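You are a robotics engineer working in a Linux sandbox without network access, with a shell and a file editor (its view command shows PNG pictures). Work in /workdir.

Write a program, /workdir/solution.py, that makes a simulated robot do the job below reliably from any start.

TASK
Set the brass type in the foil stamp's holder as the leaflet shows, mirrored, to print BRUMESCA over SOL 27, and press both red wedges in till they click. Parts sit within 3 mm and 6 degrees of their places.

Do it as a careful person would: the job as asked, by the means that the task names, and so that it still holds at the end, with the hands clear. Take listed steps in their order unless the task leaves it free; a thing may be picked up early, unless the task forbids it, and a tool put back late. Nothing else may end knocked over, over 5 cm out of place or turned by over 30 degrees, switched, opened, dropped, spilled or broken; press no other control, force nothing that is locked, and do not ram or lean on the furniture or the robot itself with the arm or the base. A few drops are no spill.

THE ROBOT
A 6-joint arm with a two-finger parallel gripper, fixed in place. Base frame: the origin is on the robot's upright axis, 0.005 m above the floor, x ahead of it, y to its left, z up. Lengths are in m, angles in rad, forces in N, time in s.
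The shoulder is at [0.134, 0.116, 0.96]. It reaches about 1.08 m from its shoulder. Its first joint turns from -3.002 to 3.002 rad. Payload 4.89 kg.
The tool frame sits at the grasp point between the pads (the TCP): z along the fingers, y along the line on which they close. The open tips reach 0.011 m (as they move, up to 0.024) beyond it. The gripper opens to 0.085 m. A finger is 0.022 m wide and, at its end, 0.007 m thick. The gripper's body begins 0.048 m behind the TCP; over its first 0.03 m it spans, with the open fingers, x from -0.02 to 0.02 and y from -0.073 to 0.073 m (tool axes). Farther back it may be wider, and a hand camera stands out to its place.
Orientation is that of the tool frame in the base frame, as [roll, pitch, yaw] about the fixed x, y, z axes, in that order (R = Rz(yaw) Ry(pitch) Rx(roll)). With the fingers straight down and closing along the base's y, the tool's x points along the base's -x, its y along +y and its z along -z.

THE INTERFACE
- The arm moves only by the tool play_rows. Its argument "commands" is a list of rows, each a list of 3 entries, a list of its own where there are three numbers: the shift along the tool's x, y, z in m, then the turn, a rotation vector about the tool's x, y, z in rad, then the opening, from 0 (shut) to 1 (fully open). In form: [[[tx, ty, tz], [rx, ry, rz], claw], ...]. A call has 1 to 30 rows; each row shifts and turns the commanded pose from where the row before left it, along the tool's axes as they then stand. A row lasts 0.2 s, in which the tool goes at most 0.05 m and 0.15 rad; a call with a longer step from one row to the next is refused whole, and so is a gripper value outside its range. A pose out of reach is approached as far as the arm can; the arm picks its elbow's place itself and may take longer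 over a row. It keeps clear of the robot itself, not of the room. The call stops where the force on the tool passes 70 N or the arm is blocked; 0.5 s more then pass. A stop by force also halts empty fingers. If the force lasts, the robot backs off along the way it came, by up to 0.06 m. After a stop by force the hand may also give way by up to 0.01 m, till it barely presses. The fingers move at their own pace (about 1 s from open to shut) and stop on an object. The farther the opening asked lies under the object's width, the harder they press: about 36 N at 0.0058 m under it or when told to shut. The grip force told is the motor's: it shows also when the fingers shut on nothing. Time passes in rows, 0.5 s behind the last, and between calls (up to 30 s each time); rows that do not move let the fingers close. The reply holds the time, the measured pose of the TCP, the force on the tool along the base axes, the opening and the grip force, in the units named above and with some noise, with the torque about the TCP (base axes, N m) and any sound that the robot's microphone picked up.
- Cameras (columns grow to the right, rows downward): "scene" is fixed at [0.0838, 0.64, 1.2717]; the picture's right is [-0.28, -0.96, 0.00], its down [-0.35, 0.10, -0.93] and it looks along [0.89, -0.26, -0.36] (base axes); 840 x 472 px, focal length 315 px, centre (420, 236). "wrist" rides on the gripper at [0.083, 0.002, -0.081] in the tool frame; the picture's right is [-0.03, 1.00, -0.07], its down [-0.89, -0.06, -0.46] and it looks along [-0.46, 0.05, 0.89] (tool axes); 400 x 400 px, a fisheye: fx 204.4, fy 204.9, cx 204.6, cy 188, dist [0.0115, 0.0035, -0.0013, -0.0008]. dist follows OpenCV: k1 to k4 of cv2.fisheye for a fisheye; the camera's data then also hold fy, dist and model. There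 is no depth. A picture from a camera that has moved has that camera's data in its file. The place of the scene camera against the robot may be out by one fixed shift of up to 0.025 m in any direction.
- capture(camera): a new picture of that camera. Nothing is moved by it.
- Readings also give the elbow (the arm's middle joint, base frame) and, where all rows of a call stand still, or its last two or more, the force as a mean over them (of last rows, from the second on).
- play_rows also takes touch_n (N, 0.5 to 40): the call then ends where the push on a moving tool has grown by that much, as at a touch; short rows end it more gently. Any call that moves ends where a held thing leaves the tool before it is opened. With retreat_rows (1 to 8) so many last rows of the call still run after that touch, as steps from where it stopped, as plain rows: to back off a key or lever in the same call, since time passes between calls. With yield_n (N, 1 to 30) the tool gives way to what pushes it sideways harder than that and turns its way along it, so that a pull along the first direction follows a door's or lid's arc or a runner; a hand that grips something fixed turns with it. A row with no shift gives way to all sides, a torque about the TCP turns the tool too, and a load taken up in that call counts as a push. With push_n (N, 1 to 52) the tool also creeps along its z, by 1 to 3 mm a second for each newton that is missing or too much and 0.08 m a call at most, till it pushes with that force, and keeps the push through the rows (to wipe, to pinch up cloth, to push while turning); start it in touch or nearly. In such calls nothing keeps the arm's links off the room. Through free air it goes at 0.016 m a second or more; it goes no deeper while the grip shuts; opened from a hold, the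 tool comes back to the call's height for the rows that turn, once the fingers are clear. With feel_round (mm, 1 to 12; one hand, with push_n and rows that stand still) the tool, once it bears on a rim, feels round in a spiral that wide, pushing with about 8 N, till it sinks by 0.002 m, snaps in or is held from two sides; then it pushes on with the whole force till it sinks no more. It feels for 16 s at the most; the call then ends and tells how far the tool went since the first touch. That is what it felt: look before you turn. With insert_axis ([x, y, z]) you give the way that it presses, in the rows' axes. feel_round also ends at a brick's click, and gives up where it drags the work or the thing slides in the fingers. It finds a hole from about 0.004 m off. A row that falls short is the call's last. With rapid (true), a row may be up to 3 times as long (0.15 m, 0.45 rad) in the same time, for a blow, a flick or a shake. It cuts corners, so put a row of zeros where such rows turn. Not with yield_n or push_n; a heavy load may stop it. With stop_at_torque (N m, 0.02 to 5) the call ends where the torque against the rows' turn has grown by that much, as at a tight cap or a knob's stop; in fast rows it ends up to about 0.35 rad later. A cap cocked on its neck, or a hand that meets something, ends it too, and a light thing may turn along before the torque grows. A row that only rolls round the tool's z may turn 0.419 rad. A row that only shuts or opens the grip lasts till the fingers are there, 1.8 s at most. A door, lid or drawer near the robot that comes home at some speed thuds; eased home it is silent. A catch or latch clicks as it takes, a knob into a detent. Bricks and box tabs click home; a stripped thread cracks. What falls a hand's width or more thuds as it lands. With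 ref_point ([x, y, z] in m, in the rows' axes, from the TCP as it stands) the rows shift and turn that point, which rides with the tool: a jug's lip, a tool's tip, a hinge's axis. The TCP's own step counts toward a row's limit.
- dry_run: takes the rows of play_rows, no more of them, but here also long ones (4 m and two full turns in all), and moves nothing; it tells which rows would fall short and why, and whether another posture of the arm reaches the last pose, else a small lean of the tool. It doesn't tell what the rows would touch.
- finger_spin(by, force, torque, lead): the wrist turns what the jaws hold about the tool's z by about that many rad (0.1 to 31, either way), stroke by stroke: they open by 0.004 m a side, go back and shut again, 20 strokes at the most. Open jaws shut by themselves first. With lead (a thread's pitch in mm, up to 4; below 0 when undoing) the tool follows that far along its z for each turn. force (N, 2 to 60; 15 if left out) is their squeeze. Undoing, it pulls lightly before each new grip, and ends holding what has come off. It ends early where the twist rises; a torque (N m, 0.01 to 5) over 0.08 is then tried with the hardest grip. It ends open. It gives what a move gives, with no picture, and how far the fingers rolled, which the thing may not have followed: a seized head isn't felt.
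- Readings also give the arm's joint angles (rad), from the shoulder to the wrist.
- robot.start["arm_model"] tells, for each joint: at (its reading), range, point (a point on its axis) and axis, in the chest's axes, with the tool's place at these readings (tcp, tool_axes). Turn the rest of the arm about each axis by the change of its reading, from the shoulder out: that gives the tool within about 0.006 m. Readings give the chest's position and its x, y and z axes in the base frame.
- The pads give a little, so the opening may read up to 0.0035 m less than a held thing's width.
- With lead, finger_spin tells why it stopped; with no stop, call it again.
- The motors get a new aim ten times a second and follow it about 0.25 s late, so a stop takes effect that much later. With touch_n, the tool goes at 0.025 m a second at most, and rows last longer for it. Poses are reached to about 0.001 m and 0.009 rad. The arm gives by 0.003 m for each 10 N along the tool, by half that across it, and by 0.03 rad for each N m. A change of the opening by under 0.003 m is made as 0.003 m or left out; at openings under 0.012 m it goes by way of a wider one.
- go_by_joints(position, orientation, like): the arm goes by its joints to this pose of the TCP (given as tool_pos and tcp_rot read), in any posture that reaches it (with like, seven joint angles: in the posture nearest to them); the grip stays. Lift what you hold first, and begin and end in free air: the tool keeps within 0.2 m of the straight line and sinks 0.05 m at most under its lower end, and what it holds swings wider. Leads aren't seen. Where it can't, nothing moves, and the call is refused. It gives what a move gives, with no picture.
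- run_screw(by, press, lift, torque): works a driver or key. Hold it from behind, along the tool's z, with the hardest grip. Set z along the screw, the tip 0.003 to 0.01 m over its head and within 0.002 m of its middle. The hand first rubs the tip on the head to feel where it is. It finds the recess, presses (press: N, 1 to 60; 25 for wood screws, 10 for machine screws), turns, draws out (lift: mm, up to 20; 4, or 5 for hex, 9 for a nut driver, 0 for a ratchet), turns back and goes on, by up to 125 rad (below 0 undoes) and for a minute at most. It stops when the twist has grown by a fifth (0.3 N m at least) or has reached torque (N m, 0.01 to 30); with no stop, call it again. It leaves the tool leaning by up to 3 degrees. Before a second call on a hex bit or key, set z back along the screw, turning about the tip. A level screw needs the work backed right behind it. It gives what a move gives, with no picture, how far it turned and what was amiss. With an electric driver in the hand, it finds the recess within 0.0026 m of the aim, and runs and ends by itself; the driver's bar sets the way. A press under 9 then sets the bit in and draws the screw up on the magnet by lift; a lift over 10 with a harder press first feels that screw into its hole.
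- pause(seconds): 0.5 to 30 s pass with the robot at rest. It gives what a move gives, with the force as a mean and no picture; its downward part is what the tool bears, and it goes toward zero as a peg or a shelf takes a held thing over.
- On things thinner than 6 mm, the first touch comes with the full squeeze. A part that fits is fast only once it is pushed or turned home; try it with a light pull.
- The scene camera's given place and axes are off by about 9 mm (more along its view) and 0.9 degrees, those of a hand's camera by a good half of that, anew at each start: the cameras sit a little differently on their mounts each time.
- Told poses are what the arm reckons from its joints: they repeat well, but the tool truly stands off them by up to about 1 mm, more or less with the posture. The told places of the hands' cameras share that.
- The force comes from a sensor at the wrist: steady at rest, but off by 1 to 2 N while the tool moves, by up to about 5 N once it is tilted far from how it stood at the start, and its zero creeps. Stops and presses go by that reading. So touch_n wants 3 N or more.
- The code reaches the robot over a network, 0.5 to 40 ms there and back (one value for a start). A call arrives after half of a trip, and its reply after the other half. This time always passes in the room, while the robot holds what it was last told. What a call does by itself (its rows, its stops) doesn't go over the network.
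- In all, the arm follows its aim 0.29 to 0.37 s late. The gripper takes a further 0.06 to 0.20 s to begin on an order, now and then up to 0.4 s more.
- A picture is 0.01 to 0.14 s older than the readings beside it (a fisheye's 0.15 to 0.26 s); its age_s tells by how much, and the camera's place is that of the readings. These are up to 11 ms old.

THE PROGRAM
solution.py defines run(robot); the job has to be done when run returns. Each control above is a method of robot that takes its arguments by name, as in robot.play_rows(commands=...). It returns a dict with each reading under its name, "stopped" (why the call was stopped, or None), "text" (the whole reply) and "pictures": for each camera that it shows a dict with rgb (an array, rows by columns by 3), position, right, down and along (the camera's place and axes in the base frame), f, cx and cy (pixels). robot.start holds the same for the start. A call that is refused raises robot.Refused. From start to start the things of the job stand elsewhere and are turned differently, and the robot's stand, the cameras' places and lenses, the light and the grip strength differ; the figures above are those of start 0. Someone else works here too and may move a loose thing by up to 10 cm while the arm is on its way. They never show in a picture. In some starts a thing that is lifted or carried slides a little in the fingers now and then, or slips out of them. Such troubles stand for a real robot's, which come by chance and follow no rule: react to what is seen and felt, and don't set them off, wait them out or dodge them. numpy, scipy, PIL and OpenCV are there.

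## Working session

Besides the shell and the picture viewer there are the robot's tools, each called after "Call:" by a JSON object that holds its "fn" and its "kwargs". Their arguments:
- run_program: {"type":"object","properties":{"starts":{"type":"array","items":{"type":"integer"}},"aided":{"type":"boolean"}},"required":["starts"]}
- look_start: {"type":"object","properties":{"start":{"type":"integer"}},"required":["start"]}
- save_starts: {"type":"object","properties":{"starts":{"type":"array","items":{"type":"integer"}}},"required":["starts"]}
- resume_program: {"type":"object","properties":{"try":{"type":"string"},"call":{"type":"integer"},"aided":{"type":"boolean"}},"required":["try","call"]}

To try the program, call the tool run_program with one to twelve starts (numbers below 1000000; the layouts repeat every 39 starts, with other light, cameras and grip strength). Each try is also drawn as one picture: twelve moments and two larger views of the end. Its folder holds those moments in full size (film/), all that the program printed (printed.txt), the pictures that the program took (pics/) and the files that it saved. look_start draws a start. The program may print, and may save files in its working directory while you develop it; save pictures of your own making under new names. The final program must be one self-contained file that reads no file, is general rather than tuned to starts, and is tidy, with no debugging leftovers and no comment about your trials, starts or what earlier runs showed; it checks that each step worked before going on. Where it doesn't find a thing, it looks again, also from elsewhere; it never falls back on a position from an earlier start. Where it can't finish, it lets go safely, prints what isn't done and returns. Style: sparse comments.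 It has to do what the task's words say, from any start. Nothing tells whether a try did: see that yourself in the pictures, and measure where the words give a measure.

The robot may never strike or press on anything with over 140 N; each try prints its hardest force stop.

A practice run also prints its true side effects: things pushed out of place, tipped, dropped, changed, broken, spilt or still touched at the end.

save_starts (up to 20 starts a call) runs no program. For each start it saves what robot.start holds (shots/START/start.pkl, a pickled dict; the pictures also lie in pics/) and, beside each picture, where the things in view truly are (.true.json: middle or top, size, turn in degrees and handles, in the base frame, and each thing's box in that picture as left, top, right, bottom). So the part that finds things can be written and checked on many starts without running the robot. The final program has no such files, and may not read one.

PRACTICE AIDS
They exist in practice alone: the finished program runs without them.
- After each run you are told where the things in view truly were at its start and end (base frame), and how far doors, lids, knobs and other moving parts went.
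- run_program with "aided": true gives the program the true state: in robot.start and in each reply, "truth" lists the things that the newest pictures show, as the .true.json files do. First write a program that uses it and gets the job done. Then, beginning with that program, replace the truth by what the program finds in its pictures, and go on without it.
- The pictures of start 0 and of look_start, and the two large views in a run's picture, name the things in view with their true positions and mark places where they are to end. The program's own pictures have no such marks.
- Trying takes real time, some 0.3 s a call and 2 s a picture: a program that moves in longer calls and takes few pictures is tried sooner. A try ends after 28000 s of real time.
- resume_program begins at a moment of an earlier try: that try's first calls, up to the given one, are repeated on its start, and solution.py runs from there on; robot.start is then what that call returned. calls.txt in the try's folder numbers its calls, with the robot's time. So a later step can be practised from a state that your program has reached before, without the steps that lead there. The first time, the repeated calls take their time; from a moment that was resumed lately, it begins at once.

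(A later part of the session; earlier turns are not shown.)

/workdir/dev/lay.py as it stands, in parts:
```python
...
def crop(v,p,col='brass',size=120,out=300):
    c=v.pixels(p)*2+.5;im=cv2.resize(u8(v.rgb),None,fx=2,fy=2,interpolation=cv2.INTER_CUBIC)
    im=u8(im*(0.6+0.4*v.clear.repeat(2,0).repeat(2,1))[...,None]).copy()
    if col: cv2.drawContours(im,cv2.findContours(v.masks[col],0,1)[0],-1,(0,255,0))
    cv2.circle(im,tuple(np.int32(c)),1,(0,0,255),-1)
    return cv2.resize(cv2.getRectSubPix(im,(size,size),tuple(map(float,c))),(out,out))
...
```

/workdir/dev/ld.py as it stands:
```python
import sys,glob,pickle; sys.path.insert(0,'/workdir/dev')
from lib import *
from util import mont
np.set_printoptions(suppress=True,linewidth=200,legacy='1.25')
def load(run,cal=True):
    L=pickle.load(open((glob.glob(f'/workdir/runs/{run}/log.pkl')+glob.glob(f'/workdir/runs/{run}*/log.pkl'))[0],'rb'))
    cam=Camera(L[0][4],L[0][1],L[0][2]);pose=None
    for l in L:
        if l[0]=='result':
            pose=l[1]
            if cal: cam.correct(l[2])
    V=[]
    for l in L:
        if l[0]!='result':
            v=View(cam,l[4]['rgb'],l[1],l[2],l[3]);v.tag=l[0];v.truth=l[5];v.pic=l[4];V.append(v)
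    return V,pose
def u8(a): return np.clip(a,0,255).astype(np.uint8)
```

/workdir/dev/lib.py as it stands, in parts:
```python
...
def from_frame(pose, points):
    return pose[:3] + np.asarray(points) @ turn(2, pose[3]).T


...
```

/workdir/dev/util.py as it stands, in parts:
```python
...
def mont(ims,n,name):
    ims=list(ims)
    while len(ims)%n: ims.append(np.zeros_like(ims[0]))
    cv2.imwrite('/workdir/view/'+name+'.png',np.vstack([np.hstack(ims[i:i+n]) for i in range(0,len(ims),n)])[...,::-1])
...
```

```bash
cd /workdir && cat dev/p7_bench.py dev/p8_plan.py; cat dev/exp2.py dev/sum.sh dev/devlog.py
```

```text
# In the holder's frame: the room that the heated last and its leads take up, and the bench's top.
EQUIPMENT = np.array([((0.402, 0.061, -1), (1, 1, 0.08)), ((0.408, 0.082, -1), (1, 1, 0.185)),
                      ((0.383, -0.135, -1), (1, -0.016, 0.015))])
WORK_AREA = ((-0.448, -0.218), (0.45, 0.33))
CARRY = 0.085


class Part:
    """A patch of brass or red on the bench; sort and axes are known once it has been inspected."""

    def __init__(self, colour, p, view):
        self.colour, self.p, self.view = colour, p, view
        self.sort = self.R = self.readings = None
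        self.askew = False
        self.failures = self.moves = 0


def box_distance(q, boxes):
    return outside(np.maximum(boxes[:, 0] - q[:, None], q[:, None] - boxes[:, 1])).min(axis=1)


def outside(excess):
    return norm(np.maximum(excess, 0), axis=-1) + np.minimum(excess.max(axis=-1), 0)


@lru_cache(maxsize=None)
def hand_balls(opening):
    """Balls (middle and radius, in the tool frame) that cover the fingers, the gripper's body and the camera."""
    half, tip = opening / 2, tip_reach(opening)
    balls = [(0, 0, -0.09, 0.043), (0, 0, -0.13, 0.048), (0, 0, -0.18, 0.05), (0.08, 0, -0.09, 0.036)]
    for x, y in product((-1, 1), repeat=2):
        outer_link = np.linspace((0.008, half + 0.026, tip - 0.049, 0.007), (0.008, 0.056 + 0.1 * opening, -0.078, 0.01), 5)
        inner_link = np.linspace((0.013, half + 0.008, tip - 0.045, 0.007), (0.013, 0.016, -0.065, 0.007), 3)
        pad = [(across, half + side * (0.007 + 0.14 * back), tip - back, 0)
               for across, back, side in product((0.004, 0.011), (0, 0.012, 0.025, 0.038), (0, 1))]
        balls.append(np.vstack([outer_link, inner_link, pad]) * [x, y, 1, 1])
    return np.vstack(balls)


def coarseness(view, p):
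    d = view.eye - p
    return norm(d) ** 2 / max(d[2], 1e-3)


class Bench:
    """What lies where around the holder, and how much room that leaves for the arm."""

    def __init__(self, arm, holder, leaflet):
        self.arm, self.holder, self.leaflet = arm, holder, leaflet
        self.level, self.axes = holder[2], turn(2, holder[3])
        self.marks = [self.point(MARK - half, y, 0.01) for y, half in CHANNELS]
        self.loose, self.set = [], []
        self.setbacks = 0

    def local(self, points):
        return into_frame(self.holder, points)

    def point(self, x, y, z):
        return from_frame(self.holder, [x, y, z])

    def furniture_distance(self, points):
        x, y, z = into_frame(self.leaflet, points).T
        width, depth, height = LEAFLET_SIZE
        front = z * np.sin(LEAFLET_LEAN) - y * np.cos(LEAFLET_LEAN)
        leaflet = outside(np.column_stack([abs(x) - width / 2, front, y - depth, z - height]))
        return np.minimum(leaflet - 0.001, box_distance(self.local(points), EQUIPMENT))

    def holder_distance(self, q):
        boxes = [((-x, -y, -1), (x, y, z)) for x, y, z in (PLATE, (*EAR[:2], 0.009))]
        boxes += [((-half - END_RAIL, y - RAIL_OUTER, -1), (half + END_RAIL, y + RAIL_OUTER, RAIL_TOP)) for y, half in CHANNELS]
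        boxes += [self.local(part.p) + np.outer([-1, 1], [0.008, 0.01, 0.012]) for part in self.set]
        return box_distance(q, np.array(boxes))

    def beside_holder(self, p):
        """How far a point lies outside the holder's outline."""
        return np.minimum(*(outside(abs(self.local(p)[..., :2]) - size[:2]) for size in (PLATE, EAR)))

    def parts_distance(self, q, but):
        others = self.local(np.array([part.p for part in self.loose if part is not but] + [-UP]))
        d = q[:, None] - others
        return outside(np.dstack([norm(d[..., :2], axis=2) - 0.013, d[..., 2] - 0.012])).min(axis=1)

    def gap(self, p, R, opening, but=None):
        """The least room around the arm at a pose; -1 out of reach."""
        if not self.arm.reaches(p, R):
            return -1.0
        balls = hand_balls(round(opening, 3))
        links = self.arm.links(p, R)
        points = np.vstack([p + balls[:, :3] @ R.T, links])
        q = self.local(points)
        room = np.min([q[:, 2], self.furniture_distance(points), self.holder_distance(q), self.parts_distance(q, but)], axis=0)
        return float(np.min(room - np.append(balls[:, 3], [0.06] * len(links))))

    def route(self, goal, but=None):
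        """Poses from where the arm is to a goal, drawn back and up as far as the way needs."""
        arm = self.arm
        opening = max(arm.opening, arm.width)
        retreats = ((0, 0), (0.02, 0.01), (0.06, 0.01), (0.12, 0.02), (0.06, 0.1), (0.2, 0.04), (0.3, 0.08))
        ends = (arm.aim_p, arm.aim_R), goal
        stops = {(k, i): (p + self.axes @ [0, -np.clip(self.local(p)[1] + 0.15, 0, back), up], R)
                 for k, (p, R) in enumerate(ends) for i, (back, up) in enumerate(retreats)}
        front = self.point(0, -0.13, 0.13)
        roll = np.mean([arm.posture(*end)[5] for end in ends])
        stops["front"] = front, pointing(arm.posture(front, pointing(0))[0] + np.pi + roll)

        @lru_cache(maxsize=None)
        def leg_room(a, b):
            return min(self.gap(*pose, opening, but) for pose in arm.path(stops[b], stops[a], step=0.015))

        wanted = max(min(0.008, *(self.gap(*end, opening, but) - 0.001 for end in ends)), 0)
        best = (-0.004, None)
        for via, i, j in sorted(product((0, 1), *[range(len(retreats))] * 2), key=lambda way: sum(way) + 3 * way[0]):
            way = list(dict.fromkeys([(0, 0), (0, i), *["front"] * via, (1, j), (1, 0)]))
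            room = min(map(leg_room, way, way[1:]))
            if room > best[0]:
                best = room, [pose for a, b in zip(way, way[1:]) for pose in arm.path(stops[b], stops[a])]
            if room >= wanted:
                break
        if best[1] is None:
            raise Trouble("there is no free way for the arm")
        return best[1]

    def vantage(self, target, offset):
        """Places near target + offset for the camera, each with the tool's axes; handiest first."""
        arm, options = self.arm, []
        home = (arm.shoulder - target) * [1, 1, 0]
        facing = arm.posture(target, pointing(0))[0] + np.pi
        roll = arm.posture(arm.aim_p, arm.aim_R)[5]
        for nearer, aside, higher in product((0, 0.025, 0.05, 0.09, 0.14), (0, 0.04, -0.04, 0.09, -0.09), (0, 0.02, 0.05)):
            eye = target + offset + nearer * home / norm(home) + self.axes @ [aside, 0, higher]
            if self.in_sight(eye, target):
                for lean, yaw in product((0, 0.3, 0.55, -0.25), np.append(np.linspace(-2.9, 2.9, 15), roll)):
                    cost = 30 * (nearer + abs(aside)) + 20 * higher + abs(lean) + 0.12 * abs(yaw - roll) + 0.05 * abs(yaw)
                    options.append((cost, eye, facing + yaw, lean))
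        return ((eye, pointing(yaw, lean)) for _, eye, yaw, lean in sorted(options, key=lambda option: option[0]))

    def free_spots(self, part):
        """Places on the bench with room to take a part anew, best first."""
        q = grid(np.array([-0.04, -0.06, 0.01]), np.eye(3), 34, 13, 0.015).reshape(-1, 3)
        spots = from_frame(self.holder, q * [1, 1, 0])
        room = np.minimum(self.holder_distance(q), self.parts_distance(q, part))
        out = norm((spots - self.arm.shoulder)[:, :2], axis=1)
        cost = norm(spots - part.p, axis=1) + 1.3 * norm(q, axis=1) - 15 * np.minimum(room, 0.05)
        chosen = []
        for i in np.argsort(cost + 0.06 * max(part.moves - 1, 0) * np.random.default_rng(part.moves).random(len(q))):
            if room[i] > 0.03 and 0.48 < out[i] < 0.86 and all(norm(spots[i] - s) > 0.04 for s in chosen):
                chosen.append(spots[i])
        return chosen[:12]

    def in_sight(self, eye, p):
        room = self.furniture_distance(np.linspace(p, eye, 25))
        return room.min() >= np.clip(0.8 * room[0], 0.004, 0.014)

    def shows(self, view, p):
        q, eye = self.local(p), self.local(view.eye)
        behind = (eye + (q - eye) * eye[2] / (eye[2] - q[2]))[:2]
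        if coarseness(view, p) > 0.55 or np.any(behind < WORK_AREA[0]) or np.any(behind > WORK_AREA[1]):
            return False
        return self.in_sight(view.eye, p) and view.sample(view.grey, grid(p, np.eye(3), 5, 5, 0.007))[1].all()

    def cover(self, view, solids, margin):
        """The pixels that known solids take up."""
        mask = np.zeros(view.clear.shape, np.uint8)
        for sort, p, R in solids:
            if coarseness(view, p) < 1.2:
                polygon = [np.int32(np.round(outline(view, sort, p, R)))]
                cv2.polylines(cv2.fillPoly(mask, polygon, 1), polygon, True, 1, 2 * margin)
        return mask > 0

    def single_out(self, view, part):
        """Keeps the set type and the part's neighbours out of what is judged in a view."""
        others = self.set + [other for other in self.loose if 0.017 < norm(other.p - part.p) < 0.07]
        solids = [(other.sort, other.p, other.R) if other.sort else (SLUG, other.p, turn(2, heading(other.p - part.p)))
                  for other in others]
        view.free = view.clear & ~self.cover(view, solids, 3)
        return view

    def patches(self, view, colour):
        """The middles of the patches of a colour that may be loose parts."""
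        free = view.free
        if colour == "red":
            free = free & ~self.cover(view, [(BLANK, mark, self.axes) for mark in self.marks], 2)
        mask = view.masks[colour] * free.repeat(2, axis=0).repeat(2, axis=1)
        count, labels, stats, _ = cv2.connectedComponentsWithStats(mask)
        for label in np.flatnonzero((stats[:, 4] > 60) & (stats[:, 4] < 30000) & (np.arange(count) > 0)):
            patch = (labels == label).astype(np.uint8)
            uv = cv2.findNonZero(patch)[:, 0].astype(np.float32) / 2
            pixel = norm(view.on_level(*uv.mean(axis=0).astype(int), self.level + 0.012) - view.eye) / view.camera.f[0]
            thickness = cv2.distanceTransform(patch, cv2.DIST_L2, 3).max() * pixel
            if not 0.5e-4 < len(uv) * pixel ** 2 / 4 < 25e-4 or (colour == "red" and thickness < 0.007):
                continue
            if view.plain[cv2.dilate(patch, np.ones((17, 17))) > cv2.dilate(patch, np.ones((9, 9)))].mean() < 0.35:
                continue
            along = uv @ np.linalg.eigh(np.cov(uv.T))[1][:, 1]
            for piece in np.array_split(uv[np.argsort(along)], max(1, int(np.ptp(along) * pixel / 0.021))):
                p = view.on_level(*np.int32(cv2.minEnclosingCircle(piece)[0]), self.level + 0.012)
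                if min(cv2.minAreaRect(piece)[1]) * pixel > 0.008 and self.shows(view, p):
                    yield p

    def carve(self, groups, part):
        """The largest ball near a part that is clear of the holder and of its colour in all views: radius and middle."""
        layer = grid(np.array([*part.p[:2], self.level]), np.eye(3), 51, 51, 0.0015).reshape(-1, 3)
        layer = layer[(self.beside_holder(layer) < 0.005) | (norm((layer - part.p)[:, :2], axis=1) < 0.01)]
        places = layer + np.arange(0.008, 0.052, 0.0015)[:, None, None] * UP
        radius = np.where([self.holder_distance(self.local(layer)) < 0.0065 for layer in places], 0, np.inf)
        for views in groups:
            least = np.full(radius.shape, np.inf)
            for view in views:
                depth, seen = view.sample(view.solids[part.colour], places)
                least[seen] = np.minimum(least, depth * norm(places - view.eye, axis=2) / view.camera.f[0])[seen]
            radius = np.minimum(radius, np.nan_to_num(least, posinf=0))
        # Of several parts in a row, the one at the line's open end comes first.
        best = np.argmax(radius - 0.25 * self.local(places)[..., 0] + (radius > 0.65 * radius.max()))
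        return radius.flat[best], places.reshape(-1, 3)[best]

    def forget(self, part, around=0.0):
        self.loose = [other for other in self.loose if other is not part
                      and (other.colour != part.colour or norm((other.p - part.p)[:2]) >= around)]

    def update(self, view, held=None):
        def gone(part):
            depth = view.sample(view.solids[part.colour], part.p[None, None])[0][0, 0]
            return part is not held and depth * norm(view.eye - part.p) < -0.6 and self.shows(view, part.p)

        view.free = view.clear & ~self.cover(view, [(part.sort, part.p, part.R) for part in self.set], 3)
        self.loose = [part for part in self.loose if not gone(part)]
        for colour in ("brass", "red"):
            for p in self.patches(view, colour):
                if held and norm(view.pixels(p) - view.pixels(held.p)) < 40:
                    continue
                twins = [part for part in self.loose if part.colour == colour and norm((part.p - p)[:2]) < 0.015]
                if not twins:
                    self.loose.append(Part(colour, p, view))
                elif twins[0].sort is None and coarseness(view, p) < 1.1 * coarseness(twins[0].view, p):
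                    twins[0].p, twins[0].view, twins[0].readings = p, view, None
                    self.loose = [part for part in self.loose if part not in twins[1:]]
ROOM = 0.0025
SLACK = 0.011
SET_BACK = 0.0058
LEANS = (0, -0.3, -0.48, -0.58, 0.3, 0.5, 0.65, 0.8, 0.9, 1.0, 1.1)


class Grasp:
    """A pose for closing the fingers. A rough grasp leaves it open how the part comes to lie between them."""

    def __init__(self, tip, R, width, skew=0.0, rough=False):
        self.p, self.R, self.width, self.skew, self.rough = tip - tip_reach(width) * R[:, 2], R, width, skew, rough
        self.opening = width * np.cos(skew) + 0.021 * abs(np.sin(skew)) + SLACK


def above(bench, p):
    return np.array([p[0], p[1], max(bench.level + CARRY, p[2] + 0.03)])


def room_for(bench, p, R, opening, part):
    room = bench.gap(p, R, opening, part)
    return room if room < -0.01 else min(room, bench.gap(above(bench, p), R, opening, part))


def setting_grasp(bench, part):
    """An upright grasp that leaves free the side which will meet the line, or None."""
    if part.askew or part.R[2, 2] < 0.97:
        return None
    foot = part.p - rest_height(part.sort, part.R) * UP
    options = []
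    for flip, side, height in product((0, np.pi) if part.sort in REVERSIBLE else (0,), (0, np.pi),
                                      (0.0115,) if part.sort == BLANK else (0.0125, 0.0155)):
        yaw = heading(part.R[:, 0]) + flip
        grasp = Grasp(foot + turn(2, yaw) @ [-SET_BACK, 0, height], pointing(yaw + side), 0.02)
        room = room_for(bench, grasp.p, grasp.R, grasp.opening, part)
        if room >= ROOM:
            cost = 100 * height - 200 * min(room, 0.008) + 0.1 * abs(bench.arm.posture(grasp.p, grasp.R)[5])
            options.append((cost, grasp, yaw))
    if not options:
        return None
    _, grasp, yaw = min(options, key=lambda option: option[0])
    part.R = turn(2, yaw)
    return grasp


def moving_grasps(part):
    """Grasps across a part's level axes with the turn about each that stands it up, plainest first."""
    foot = part.p - rest_height(part.sort, part.R) * UP
    top = np.ptp(corners(part.sort) @ part.R[2])
    tries = part.failures + max(part.moves - 2, 0)
    options, variety = [], np.random.default_rng(tries)
    for axis, side in product(np.argsort(abs(part.R[2]))[:2], (-1, 1)):
        if abs(part.R[2, axis]) > 0.35:
            continue
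        yaw, width = heading(part.R[:, axis]) + side * np.pi / 2, np.ptp(corners(part.sort)[:, axis])
        tilt = np.arctan2(part.R[:, 2] @ turn(2, yaw)[:, 0], part.R[2, 2])
        turns = [] if axis == 2 else [(0, tilt)] if abs(tilt) < 1.7 else [(0, tilt - np.sign(tilt) * np.pi / 2)]
        if axis == 2 or abs(tilt) > 0.8:
            turns.append((6 + 2 * (axis == 2), 0))
        for (detour, swing), skew, lean, along, lift in product(
                turns, np.linspace(-0.78, 0.78, 9), LEANS, np.linspace(-0.01, 0.01, 11), (0, 0.003, 0.006, 0.009)):
            height = max(0.008, 0.0035 + 0.011 * abs(np.sin(lean))) + lift
            covered = abs(along - 0.009 * np.sin(lean)) < 0.0101 * np.cos(0.8 * lean) - 0.006 * abs(skew)
            if covered and -0.6 < lean + swing < 1.12 and height < top - 0.0025 and min(abs(skew), abs(swing)) < 0.5:
                cost = detour + abs(lean) + 3 * abs(skew) + 150 * abs(along - 0.006 * np.sin(lean)) + 150 * lift
                cost += min(tries, 3) * variety.random()
                options.append((cost, yaw + skew, lean, along, height, width, skew, swing))
    for cant, (_, yaw, lean, along, height, width, skew, swing) in product((0, 0.17, -0.17), sorted(options)):
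        if not cant or abs(swing) < 0.5:
            tip, R = foot + turn(2, yaw) @ [along, 0, height], turn(2, yaw) @ turn(0, cant) @ pointing(0, lean)
            yield Grasp(tip, R, width, skew, cant or abs(skew) > 0.5), swing


def rough_grasps(bench, part):
    """Wide, deep grasps for a part whose attitude is not known, plainest first."""
    over_rails = bench.level + RAIL_TOP + ROOM + 1e-4
    heights = [z for z in over_rails + 0.003 * np.arange(-7, 9) if -0.0105 < z - part.p[2] < 0.002]
    options, variety = [], np.random.default_rng(bench.setbacks)
    for eighth, lean, along, z, opening in product(range(8), (0, -0.3, 0.3), np.linspace(-0.01, 0.01, 11), heights, (0.044, 0.036)):
        cost = eighth % 2 * 2 + 4 * abs(lean) + 100 * abs(along) + 400 * z - 100 * opening
        options.append((cost + 0.5 * part.failures * variety.random(), eighth, lean, along, z, opening))
    for _, eighth, lean, along, z, opening in sorted(options):
        yaw = heading(part.R[:, 0]) + eighth * np.pi / 4
        grasp = Grasp(part.p * [1, 1, 0] + turn(2, yaw) @ [along, 0, z + 0.011 * abs(lean)], pointing(yaw, lean), 0.018, rough=True)
        grasp.opening = opening
        yield grasp, 0.0


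def levelled(R):
    """The nearest axes with which the fingers close along a level line."""
    return spin(np.arcsin(R[2, 1]) * turn(2, heading(R[:, 1]))[:, 1]) @ R


def hold_of(part, grasp):
    """A part's middle and axes in the tool frame once the fingers have squared it up."""
    return (part.p - grasp.p) @ grasp.R * [1, 0, 1], levelled(grasp.R).T @ turn(2, grasp.skew) @ part.R


def landing(bench, part, hold, R, opening, spots, least=-0.004):
    """The tool's pose that stands a held part on one of the spots, tilted like R; or None."""
    height = rest_height(part.sort, R @ hold[1]) - (R @ hold[0])[2]
    balls = hand_balls(round(opening, 3))
    under = np.min(height + balls[:, :3] @ R[2] - balls[:, 3])
    if under < least:
        return None
    height += max(0.004 - under, 0)
    for spot in spots:
        options = []
        for yaw in np.arange(16) * np.pi / 8:
            turned = turn(2, yaw) @ R
            p = spot - (turned @ hold[0]) * [1, 1, 0] + height * UP
            room = room_for(bench, p, turned, opening, part)
            if room >= ROOM:
                pitch, _, roll = bench.arm.posture(p, turned)[3:]
                # A part left lying is easiest to stand up with its head towards the robot.
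                away = (turned @ hold[1])[:2, 2] @ (spot - bench.arm.shoulder)[:2]
                options.append((0.3 * abs(wrap(yaw)) + 0.2 * abs(roll) + abs(pitch) + 3 * away, (p, turned)))
        if options:
            return min(options, key=lambda option: option[0])[1]
    return None


def plan_move(bench, part, least):
    """A grasp, and the tool's tilt for putting the part down, that bring it nearer to being set; or None."""
    spots, best = bench.free_spots(part), None
    for grasp, swing in rough_grasps(bench, part) if part.askew else moving_grasps(part):
        room = room_for(bench, grasp.p, grasp.R, grasp.opening, part)
        if room >= least and bench.gap(grasp.p, grasp.R, grasp.width, part) >= least:
            R = levelled(grasp.R) @ turn(1, swing)
            if landing(bench, part, hold_of(part, grasp), R, grasp.opening, spots, ROOM):
                best, least = (grasp, R), min(room + 0.0015, ROOM)
                if room >= ROOM:
                    break
    return best


def plan_drag(bench, part):
    """The tool's pose with the shut fingertips on top of a part, and the way to draw it into the open; or None."""
    ways = []
    for angle in np.arange(16) * np.pi / 8:
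        track = np.linspace(part.p, part.p + 0.06 * turn(2, angle)[:, 0], 13)
        q = bench.local(track)
        room = np.min([bench.furniture_distance(track), bench.holder_distance(q), bench.parts_distance(q, part),
                       (q[:, :2] - WORK_AREA[0]).min(axis=1)], axis=0)
        if room.min() > min(room[0] - 0.001, 0.018):
            ways.append((norm(q[-1, :2] - [0, -0.1]) - min(room[-1], 0.06), track[-1] - track[0]))
    top = part.p + (corners(part.sort) @ part.R[2]).max() * UP
    tips = grid(tip_reach(0) * UP, np.diag([22, 14, 0]), 2, 2, 0.001).reshape(-1, 3)
    for (_, way), lean, roll, yaw in product(sorted(ways, key=lambda way: way[0])[:4], (0, 0.4, -0.4, 0.8),
                                             (0, np.pi / 2, -np.pi / 2), np.arange(32) * np.pi / 16):
        R = pointing(yaw, lean) @ turn(2, roll)
        p = top - 0.06 * way - R @ tips[tips @ R[2] < (tips @ R[2]).min() + 1e-4].mean(axis=0)
        if all(room_for(bench, p + t * way, R, 0.0, part) >= 2 * ROOM for t in (0, 0.5, 1)):
            return p, R, way
    return None
def wrapm(cls, name, after=None, before=None):
    f = getattr(cls, name)
    def g(self, *a, **k):
        if before: before(self, *a, **k)
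        r = 'EXC'
        try:
            r = f(self, *a, **k)
            return r
        finally:
            if after: after(self, r, *a, **k)
    setattr(cls, name, g)
_G = {}
wrapm(Rig, '__init__', lambda self, r, robot: _G.update(rig=self))
wrapm(Setter, '__init__', lambda self, r, rig: (_G.update(s=self), note('holder', rig.holder.round(4), rig.camera.error.round(4), mm(self.bench.local(rig.leaflet[:3])))))
def near_truth(p):
    return [t for t in _log[-1][5] or [] if norm((np.array(t['centre']) - p)[:2]) < 0.012]
def n_inspect(self, r, part):
    note('  inspect #%d' % (len(_log) - 1), part.sort, 'ASKEW' * part.askew, mm(self.bench.local(part.p)), None if part.R is None else part.R[2].round(1) + 0, [(t['name'], mm(part.p - t['centre']).tolist(), t['tilt']) for t in near_truth(part.p)], len(self.bench.loose))
wrapm(Searcher, 'inspect', n_inspect)
wrapm(Bench, 'carve', lambda self, r, g, part: note('    carve #%d' % (len(_log) - 1), part.colour, mm(r[0]), mm(self.local(r[1])), [len(x) for x in g]))
wrapm(Searcher, 'survey', lambda self, r, *a: note('  SURVEY #%d' % (len(_log) - 1), a, len(self.bench.loose)))
wrapm(Setter, 'fill_slot', None, lambda self: note('==', len(self.bench.set), SLOTS[len(self.bench.set)][0], self.arm.reply['time_s']))
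def n_take(self, r, part, g):
    note('  take', np.round(self.arm.posture(g.p, g.R), 2), 'ROUGH' * bool(g.rough), 'skew', round(g.skew, 2), 'w', mm(g.width), mm(self.arm.width), 'room', mm(room_for(self.bench, g.p, g.R, g.opening, part)), 'grip', self.arm.reply['grip_force'])
wrapm(Setter, 'take', n_take)
wrapm(Setter, 'drag', lambda self, r, part, p, R, way: note('  DRAG', np.round(self.arm.posture(p, R), 2), mm(way @ self.bench.axes), mm(self.bench.local(part.p))))
def b_insert(self, place): _G['seat'] = []
wrapm(Arm, 'reach', lambda self, r, *a, **k: k.get('step') == 0.0016 and _G['seat'].append(_G['s'].bench.local(self.p + self.R @ _G['s'].hold[0])))
wrapm(Setter, 'insert', lambda self, r, place: note('  insert #%d' % (len(_log) - 1), 'seat', [mm(s - place).tolist() for s in _G['seat']], 'RETRY' * (len(_G['seat']) > 1)), b_insert)
def n_track(self, r, view, part, **k):
    if r is None or norm(r - part.p) > 0.001: note('    track #%d' % view.index, None if r is None else mm((r - part.p) @ self.bench.axes))
wrapm(Setter, 'track', n_track)
wrapm(Setter, 'sits', lambda self, r, view, i: r or note('  sits #%d' % view.index, i, 'NO '))
wrapm(Setter, 'press', lambda self, r: note('  PRESS', self.arm.clicks, self.locked))
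def short(reply): return '%s f%s w%s %s' % (reply['time_s'], reply['force'], reply['grip_width'], (reply['stopped'] or '')[:70])
def print(*a):
    builtins.print(*a)
    s = _G.get('s')
    note('  SAYS #%d' % (len(_log) - 1), *a, *((mm(s.bench.local(s.arm.p)), short(s.arm.reply)) if s else ()))
def n_play(self, r, poses, **o):
    if self.reply.get('heard'): note('  HEARD', self.reply['heard'], o, self.reply['time_s'])
wrapm(Arm, 'play', n_play)
_run = run
def run(robot):
    t0 = time.process_time()
    try:
        _run(robot)
        rig = _G['rig']
        note('END', rig.arm.reply['time_s'], len(_log), round(time.process_time() - t0))
    except Exception:
        note('CRASH', traceback.format_exc())
    finally:
        save_log(_G['rig'])
#!/bin/bash
cd /workdir/runs
n=${1:-$(ls | tail -1 | cut -c1-3)}
for d in ${n}_*; do echo "## $d $(tail -1 $d/notes.txt | cut -c1-150) $(grep -c 'Both lines' $d/notes.txt)"; grep -E "SAYS|CRASH|Error|RETRY|NO |ASKEW|ROUGH|DRAG|carve|HEARD|SURVEY|inspect #[0-9]+ None" $d/notes.txt | grep -v "HEARD snap {'push\|(-0.02, 0.21)\|Both lines" | cut -c1-${3:-150} | (head -${2:-12}; cat >/dev/null); done
import pickle, time, builtins, traceback
np.set_printoptions(suppress=True, linewidth=200, legacy='1.25')
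_f = open('notes.txt', 'w')
_log = []
def note(*a): builtins.print(*a, file=_f, flush=True)
def mm(v): return np.round(np.array(v) * 1000, 1)
def _picture(self):
    r = self.robot.capture(camera='wrist')
    if not _log: _log.append(('start', np.array(self.robot.start['tool_pos']), Rotation.from_euler('xyz', self.robot.start['tcp_rot']).as_matrix(), self.robot.start['grip_width'], self.robot.start['pictures']['wrist'], self.robot.start.get('truth')))
    import sys
    _log.append((sys._getframe(1).f_code.co_name + '/' + sys._getframe(2).f_code.co_name, self.arm.p, self.arm.R, self.arm.width, r['pictures']['wrist'], r.get('truth')))
    v = View(self.camera, r['pictures']['wrist']['rgb'], self.arm.p, self.arm.R, self.arm.width)
    v.truth, v.index = r.get('truth'), len(_log) - 1
    return v
Rig.picture = _picture
def save_log(rig):
    pickle.dump(_log + [('result', rig.holder, rig.camera.error, rig.leaflet)], open('log.pkl', 'wb'))
```

```bash
cd /workdir && ls runs | tail -8 && cat dev/lay.py && cat dev/shapes.py dev/shapefit.py && grep -n -E "inspect|==|SAYS" runs/025*/notes.txt | cut -c1-170 | head -70
```

```text
022_start9
023_start24
023_start25
023_start26
023_start27
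023_start28
024_start25
025_start25
from ld import *
D={}
for k,v in pickle.load(open('/workdir/dev/layouts.pkl','rb')).items():
    if v and (v[0]%39 not in D or len(v[2])>=len(D[v[0]%39][2])): D[v[0]%39]=v
class FakeRobot:
    def __init__(s,n): s.start=pickle.load(open(f'/workdir/shots/{n}/start.pkl','rb'))
def bench_of(n):
    b=Bench(Arm(FakeRobot(n)),D[n][1],pickle.load(open('/workdir/dev/leaf.pkl','rb'))[n])
    for t in D[n][2]:
        if 'slug' not in t['name'] and 'wedge' not in t['name']: continue
        sort=WEDGE if 'wedge' in t['name'] else BLANK if 'blank' in t['name'] else {'two':'2','seven':'7','four':'4'}.get(t['name'].split()[1],t['name'].split()[1].upper())
        p=Part(colour_of(sort),np.array(t['centre']),None);p.sort=sort;p.t=t
        b.loose.append(p)
    return b
if __name__=='__main__':
    img=np.full((640,1100,3),255,np.uint8)
    def px(q): return int(550+q[0]*1000),int(380-q[1]*1000)
    cv2.rectangle(img,px((-.1,-.05)),px((.1,.05)),(0,0,0),1)
    cv2.rectangle(img,px((-.21,.1275)),px((.21,.33)),(0,0,0),1)
    cv2.rectangle(img,px((.401,.06)),px((.6,.33)),(0,0,0),1)
    for n in sorted(D):
        b=bench_of(n)
        print(n,b.local(b.arm.shoulder)[:2].round(2),end=' ')
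        for p in b.loose:
            q=b.local(p.p); d=norm((p.p-b.arm.shoulder)[:2])
            cv2.circle(img,px(q),3,(255,0,0) if p.t['tilt']>30 else (0,0,255),-1 if p.sort==WEDGE else 1)
            if q[1]>0.08 or d>0.92 or d<0.42 or q[0]>0.37: cv2.putText(img,f'{n}:{d:.2f}',px(q),0,0.4,(0,0,0))
    mont([img],1,'a')
def runs_by_layout():
    out={}
    for k,v in sorted(pickle.load(open('/workdir/dev/layouts.pkl','rb')).items()):
        if v: out[v[0]%39]=k
    return out
def mosaic(V,pose,pitch=0.0025):
    P=grid(from_frame(pose,[0.02,0.06,0]),turn(2,pose[3]),int(1.04/pitch),int(0.62/pitch),pitch)
    best=np.full(P.shape[:2],9.);im=np.zeros(P.shape,np.float32)
    for v in V:
        s,seen=v.sample(v.rgb,P)
        d=v.eye-P;c=np.sum(d*d,axis=2)/d[...,2]
        m=seen&(c<best);im[m]=s[m];best[m]=c[m]
    px=lambda x,y:(int((x-0.02)/pitch+P.shape[1]/2),int(P.shape[0]/2-(y-0.06)/pitch))
    return u8(im[::-1]).copy(),px
def crop(v,p,col='brass',size=120,out=300):
    c=v.pixels(p)*2+.5;im=cv2.resize(u8(v.rgb),None,fx=2,fy=2,interpolation=cv2.INTER_CUBIC)
    im=u8(im*(0.6+0.4*v.clear.repeat(2,0).repeat(2,1))[...,None]).copy()
    if col: cv2.drawContours(im,cv2.findContours(v.masks[col],0,1)[0],-1,(0,255,0))
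    cv2.circle(im,tuple(np.int32(c)),1,(0,0,255),-1)
    return cv2.resize(cv2.getRectSubPix(im,(size,size),tuple(map(float,c))),(out,out))
def replay(run,first,last):
    V,pose=load(run);L=pickle.load(open(glob.glob(f'/workdir/runs/{run}/log.pkl')[0],'rb'))
    n=int(run.split('start')[1])%39
    b=Bench(Arm(FakeRobot(n)),pose,L[-1][3])
    for v in V[first:last+1]: b.update(v)
    return V,b
# collects the views of every shape inspection in the logs
from lay import *
import re,os
out=pickle.load(open('/workdir/dev/shapes.pkl','rb')) if os.path.exists('/workdir/dev/shapes.pkl') else {}
for d in sorted(glob.glob('/workdir/runs/0*')):
    name=os.path.basename(d)
    if name in out or not os.path.exists(d+'/log.pkl') or not os.path.exists(d+'/notes.txt'): continue
    lines=open(d+'/notes.txt').read().split('\n')
    if not any('inspect #' in l for l in lines): continue
    L=pickle.load(open(d+'/log.pkl','rb'));pose=L[-1][1];prev=0;out[name]=[]
    cam=Camera(L[0][4],L[0][1],L[0][2]);cam.correct(L[-1][2])
    for l in lines:
        m=re.search(r'inspect #(\d+) (\w+) +(ASKEW)? *\[([^\]]*)\]',l)
        if m and m[2] in('blank','slug','wedge','None') and not m[3] and int(m[1])<len(L)-1:
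            n=int(m[1]);p=from_frame(pose,np.array(m[4].split(),float)/1000)
            idx=[i for i in range(max(prev+1,n-9),n+1) if L[i][0]=='look/look_at']
            eye={i:L[i][1]+L[i][2]@cam.place for i in idx}
            tops=[i for i in idx if norm((eye[i]-p)[:2])<0.06 and eye[i][2]-p[2]<0.185]
            ts=[t for i in idx[::-1] for t in L[i][5] or [] if norm((np.array(t['centre'])-p)[:2])<0.012]
            if tops and ts and tops[-1]<n:
                out[name].append((m[2],ts[0],pose,L[0],L[-1][2],[L[i][1:4]+(L[i][4]['rgb'],) for i in range(tops[-1],n+1)],n,L[n][5]))
        m=re.search(r'#(\d+)',l)
        if m: prev=int(m[1])
pickle.dump(out,open('/workdir/dev/shapes.pkl','wb'))
print(Counter((c[0],c[1]['name'].split()[0],int(round(c[1]['tilt'],-1))) for v in out.values() for c in v))
from lay import *
S=pickle.load(open('/workdir/dev/shapes.pkl','rb'));res=[]
for name,cs in S.items():
    for said,t,pose,L0,err,vs,n,truth in cs:
        if t['tilt']<30 and 'wedge' not in t['name'] and 'blank' not in t['name']: continue
        if t['foot_top_z'][0]>pose[2]+0.003: continue
        cam=Camera(L0[4],L0[1],L0[2]);cam.correct(err)
        V=[View(cam,v[3],*v[:3]) for v in vs]
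        b=Bench(None,pose,None);c=np.array(t['centre'])
        for o in truth:
            if o['name'].endswith(('slug','wedge')) and norm(np.array(o['centre'])-c)>0.005: b.loose.append(Part('brass',np.array(o['centre']),None))
        part=Part('brass',c,None)
        for v in V: b.single_out(v,part)
        sorts=[WEDGE] if 'wedge' in t['name'] else [BLANK,SLUG]
        p,yaw=square_up(V[0],sorts[0],np.array([*c[:2],pose[2]+.009]))
        poses=resting_poses(sorts,p,yaw,pose[2])
        F=[[fit_solid(v,*q) for q in poses] for v in V]
        res.append((name,n,said,t,pose,poses,F,[v.eye for v in V],yaw))
pickle.dump(res,open('/workdir/dev/shapefit.pkl','wb'))
8:  inspect #16 slug ASKEW [-19.    0.1  26. ] [0. 0. 1.] [('letter m slug', [1.9, 2.0, 1.5], 114)] 19
11:  inspect #23 slug ASKEW [-11.6  29.1  29. ] [0. 0. 1.] [('letter e slug', [1.4, -0.7, 2.5], 67)] 20
14:  inspect #30 slug ASKEW [13.4 18.5 29. ] [0. 0. 1.] [('letter u slug', [-4.5, -0.0, 2.5], 65)] 20
16:  inspect #33 None  [11.5 26.9 12. ] None [] 17
18:  inspect #38 slug ASKEW [47.5 24.9 29. ] [0. 0. 1.] [('letter r slug', [0.5, -2.3, 5.5], 0)] 19
20:  inspect #41 None  [54.8 41.2 12. ] None [] 18
22:  inspect #46 slug ASKEW [62.8 26.3 29. ] [0. 0. 1.] [('letter b slug', [0.1, -0.1, 5.5], 0)] 18
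24:== 0 B 608.1
25:  inspect #52 slug  [  55.9 -106.1    8. ] [-1.  0.  0.] [('letter m slug', [-0.0, 0.6, 0.5], 90)] 18
27:== 0 B 642.0
28:  inspect #55 M  [  42.2 -104.    12. ] [0. 0. 1.] [('letter m slug', [-0.2, 0.1, 0.5], 0)] 18
29:  inspect #56 R  [161.3  30.2  12. ] [0. 0. 1.] [('letter r slug', [0.6, -0.2, 0.5], 0)] 18
30:  inspect #57 B  [ 102.7 -149.4   12. ] [0. 0. 1.] [('letter b slug', [0.4, 0.3, 0.5], 0)] 18
33:== 1 R 672.1
34:  inspect #61 R  [161.   30.3  12. ] [0. 0. 1.] [('letter r slug', [0.4, 0.1, 0.5], 0)] 17
36:  SAYS #62 R: it did not lift [155.8  30.3  85.1] 684.0 f[-0.5, 0.2, -0.1] w0.0124 stopped in row 4: the held thing left the tool; the commanded pose is 
37:== 1 R 688.5
38:  inspect #65 R  [159.8  29.7  12. ] [0. 0. 1.] [('letter r slug', [0.1, 0.4, 0.5], 0)] 17
41:== 2 U 713.1
42:  inspect #74 slug  [-37.5  88.1   8. ] [-1.  0.  0.] [('letter s slug', [-0.0, -0.0, 0.5], 90)] 16
44:== 2 U 753.2
45:  inspect #77 S  [  87.2 -149.5   12. ] [0. 0. 1.] [('letter s slug', [0.5, 0.4, 0.5], 0)] 16
46:  inspect #80 blank  [-72.7  79.    9. ] [0. 0. 1.] [('blank slug', [0.3, -0.1, 0.5], 0)] 16
47:  inspect #87 slug  [134.2 -97.    8. ] [-1.  0.  0.] [('letter u slug', [-0.6, -0.3, 0.5], 90)] 16
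49:  SAYS #88 U: it did not lift [ 128.9 -105.5   85.4] 792.6 f[0.7, 1.4, 0.9] w0.0128 stopped in row 4: the held thing left the tool; the commanded pose is 
50:== 2 U 797.7
51:  inspect #94 None  [135.  -96.4  12. ] None [('letter u slug', [0.4, 0.6, 2.5], 90)] 16
53:  inspect #104 blank  [135. -96.  10.] [0. 1. 0.] [('letter u slug', [0.7, 0.9, 0.5], 90)] 16
54:  inspect #107 blank  [-72.8  79.1   9. ] [0. 0. 1.] [('blank slug', [0.3, 0.0, 0.5], 0)] 16
55:  inspect #113 slug  [ -92.4 -104.8   10. ] [ 0. -1.  0.] [('letter e slug', [1.0, -0.0, 0.5], 90)] 16
57:== 2 U 884.8
58:  inspect #116 E  [ -91.5 -104.8   12. ] [0. 0. 1.] [('letter e slug', [-0.3, -0.7, 0.5], 0)] 16
60:  inspect #125 blank  [-72.9  78.4   9. ] [0. 0. 1.] [('blank slug', [-0.2, -0.4, 0.5], 0)] 16
61:  inspect #126 2  [103.9  90.1  12. ] [0. 0. 1.] [('figure two slug', [0.8, -0.3, 0.5], 0)] 16
63:  inspect #135 blank  [-72.9  78.9   9. ] [0. 0. 1.] [('blank slug', [0.1, -0.0, 0.5], 0)] 16
65:== 2 U 964.6
66:  inspect #141 blank  [-135.4 -152.4   10. ] [0. 1. 0.] [('blank slug', [0.4, -0.4, 0.5], 90)] 16
69:  inspect #157 blank  [-135.3 -152.7   10. ] [0. 1. 0.] [('blank slug', [0.2, -0.6, 0.5], 90)] 16
72:== 2 U 1046.7
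73:  inspect #163 blank  [-137.6 -150.2    9. ] [0. 0. 1.] [('blank slug', [0.1, -0.2, 0.5], 0)] 16
76:  inspect #176 A  [-114.2   49.7   12. ] [0. 0. 1.] [('letter a slug', [-0.3, -0.4, 0.5], 0)] 16
77:  inspect #177 4  [264.9   0.9  12. ] [0. 0. 1.] [('figure four slug', [0.3, -0.8, 0.5], 0)] 16
78:  inspect #181 blank  [-137.8 -150.3    9. ] [0. 0. 1.] [('blank slug', [-0.1, -0.2, 0.5], 0)] 16
80:  SAYS #182 U: it has slipped out of the fingers [-149.4 -142.4   85.2] 1127.8 f[-2.2, 0.3, 0.3] w0.0084 stopped in row 23: the held thing left the tool; the commanded
81:== 2 U 1134.8
84:  inspect #197 S  [-170.5  -75.3   12. ] [0. 0. 1.] [('letter s slug', [-0.2, 0.1, 0.5], 0)] 16
86:  inspect #204 O  [ -18.3 -115.    12. ] [0. 0. 1.] [('letter o slug', [0.7, 0.0, 0.5], 0)] 16
87:  inspect #205 E  [-86.  -85.5  12. ] [0. 0. 1.] [('letter e slug', [0.4, -0.6, 0.5], 0)] 16
88:  inspect #209 None  [135.8 -96.8  12. ] [0. 1. 0.] [('letter u slug', [0.7, -0.1, 2.5], 90)] 16
89:  inspect #210 C  [-183.6   30.4   12. ] [0. 0. 1.] [('letter c slug', [0.4, -0.0, 0.5], 0)] 16
90:  inspect #211 L  [-328.1  205.5   12. ] [0. 0. 1.] [('letter l slug', [0.3, -1.1, 0.5], 0)] 16
91:  inspect #212 7  [203.6 -15.8  12. ] [0. 0. 1.] [('figure seven slug', [-0.1, -0.6, 0.5], 0)] 16
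92:  inspect #213 P  [-333.6  -14.1   12. ] [0. 0. 1.] [('letter p slug', [0.5, -0.5, 0.5], 0)] 16
93:  inspect #214 M  [  42.  -104.6   12. ] [0. 0. 1.] [('letter m slug', [-0.7, -0.2, 0.5], 0)] 16
94:  inspect #215 A  [-113.7   49.5   12. ] [0. 0. 1.] [('letter a slug', [-0.1, -0.9, 0.5], 0)] 16
95:  inspect #216 2  [103.7  89.7  12. ] [0. 0. 1.] [('figure two slug', [0.4, -0.5, 0.5], 0)] 16
96:  inspect #219 blank  [ -91.8 -116.9    8. ] [-1.  0.  0.] [('blank slug', [-0.5, 0.4, 0.5], 90)] 16
98:  SAYS #220 U: the fingers did not close on it squarely [-102.7 -123.9   29.1] 1244.2 f[0.6, 1.5, 1.8] w0.038 
99:== 2 U 1248.5
100:  inspect #224 blank  [ -91.2 -116.6    8. ] [-1.  0.  0.] [('blank slug', [0.2, -0.9, 0.5], 90)] 16
102:  inspect #234 blank  [133.8 -95.7  10. ] [0. 1. 0.] [('letter u slug', [-0.1, 1.9, 0.5], 90)] 16
105:  inspect #249 blank  [ -91.8 -116.1    9. ] [0. 0. 1.] [('blank slug', [0.1, -0.0, 1.5], 90)] 16
108:== 2 U 1348.6
109:  inspect #255 blank  [ -73.6 -150.8   10. ] [0. 1. 0.] [('blank slug', [-0.6, -0.2, 0.5], 90)] 16
112:  inspect #271 blank  [ -73.6 -150.7   10. ] [0. 1. 0.] [('blank slug', [-0.5, -0.2, 0.5], 90)] 16
114:== 2 U 1429.2
115:  inspect #277 blank  [ -78.3 -150.9    9. ] [0. 0. 1.] [('blank slug', [-0.2, -0.3, 0.5], 0)] 16
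118:  inspect #293 blank  [ -78.  -150.9    9. ] [0. 0. 1.] [('blank slug', [-0.0, -0.5, 0.5], 0)] 16
120:  inspect #303 blank  [ -78.2 -150.6    9. ] [0. 0. 1.] [('blank slug', [-0.0, -0.1, 0.5], 0)] 16
121:  inspect #307 blank  [133.7 -95.4  10. ] [0. 1. 0.] [('letter u slug', [0.0, 2.2, 0.5], 90)] 16
```

```bash
cd /workdir && cat dev/ld.py | head -30; cat py; cat > /tmp/a.py <<'E'
from lay import *
V,pose=load('025_start25')
p=from_frame(pose,[0.1345,-0.097,0.01])
ims=[crop(V[i],p) for i in (92,93,94,101,102,103,104,231,232,233,234,305)]
mont(ims,4,'a')
E
./py - < /tmp/a.py
```

```text
import sys,glob,pickle; sys.path.insert(0,'/workdir/dev')
from lib import *
from util import mont
np.set_printoptions(suppress=True,linewidth=200,legacy='1.25')
def load(run,cal=True):
    L=pickle.load(open((glob.glob(f'/workdir/runs/{run}/log.pkl')+glob.glob(f'/workdir/runs/{run}*/log.pkl'))[0],'rb'))
    cam=Camera(L[0][4],L[0][1],L[0][2]);pose=None
    for l in L:
        if l[0]=='result':
            pose=l[1]
            if cal: cam.correct(l[2])
    V=[]
    for l in L:
        if l[0]!='result':
            v=View(cam,l[4]['rgb'],l[1],l[2],l[3]);v.tag=l[0];v.truth=l[5];v.pic=l[4];V.append(v)
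    return V,pose
def u8(a): return np.clip(a,0,255).astype(np.uint8)
#!/bin/bash
PYTHONPATH=/workdir/dev:$PYTHONPATH OMP_NUM_THREADS=1 OPENBLAS_NUM_THREADS=1 python3 "$@"
```

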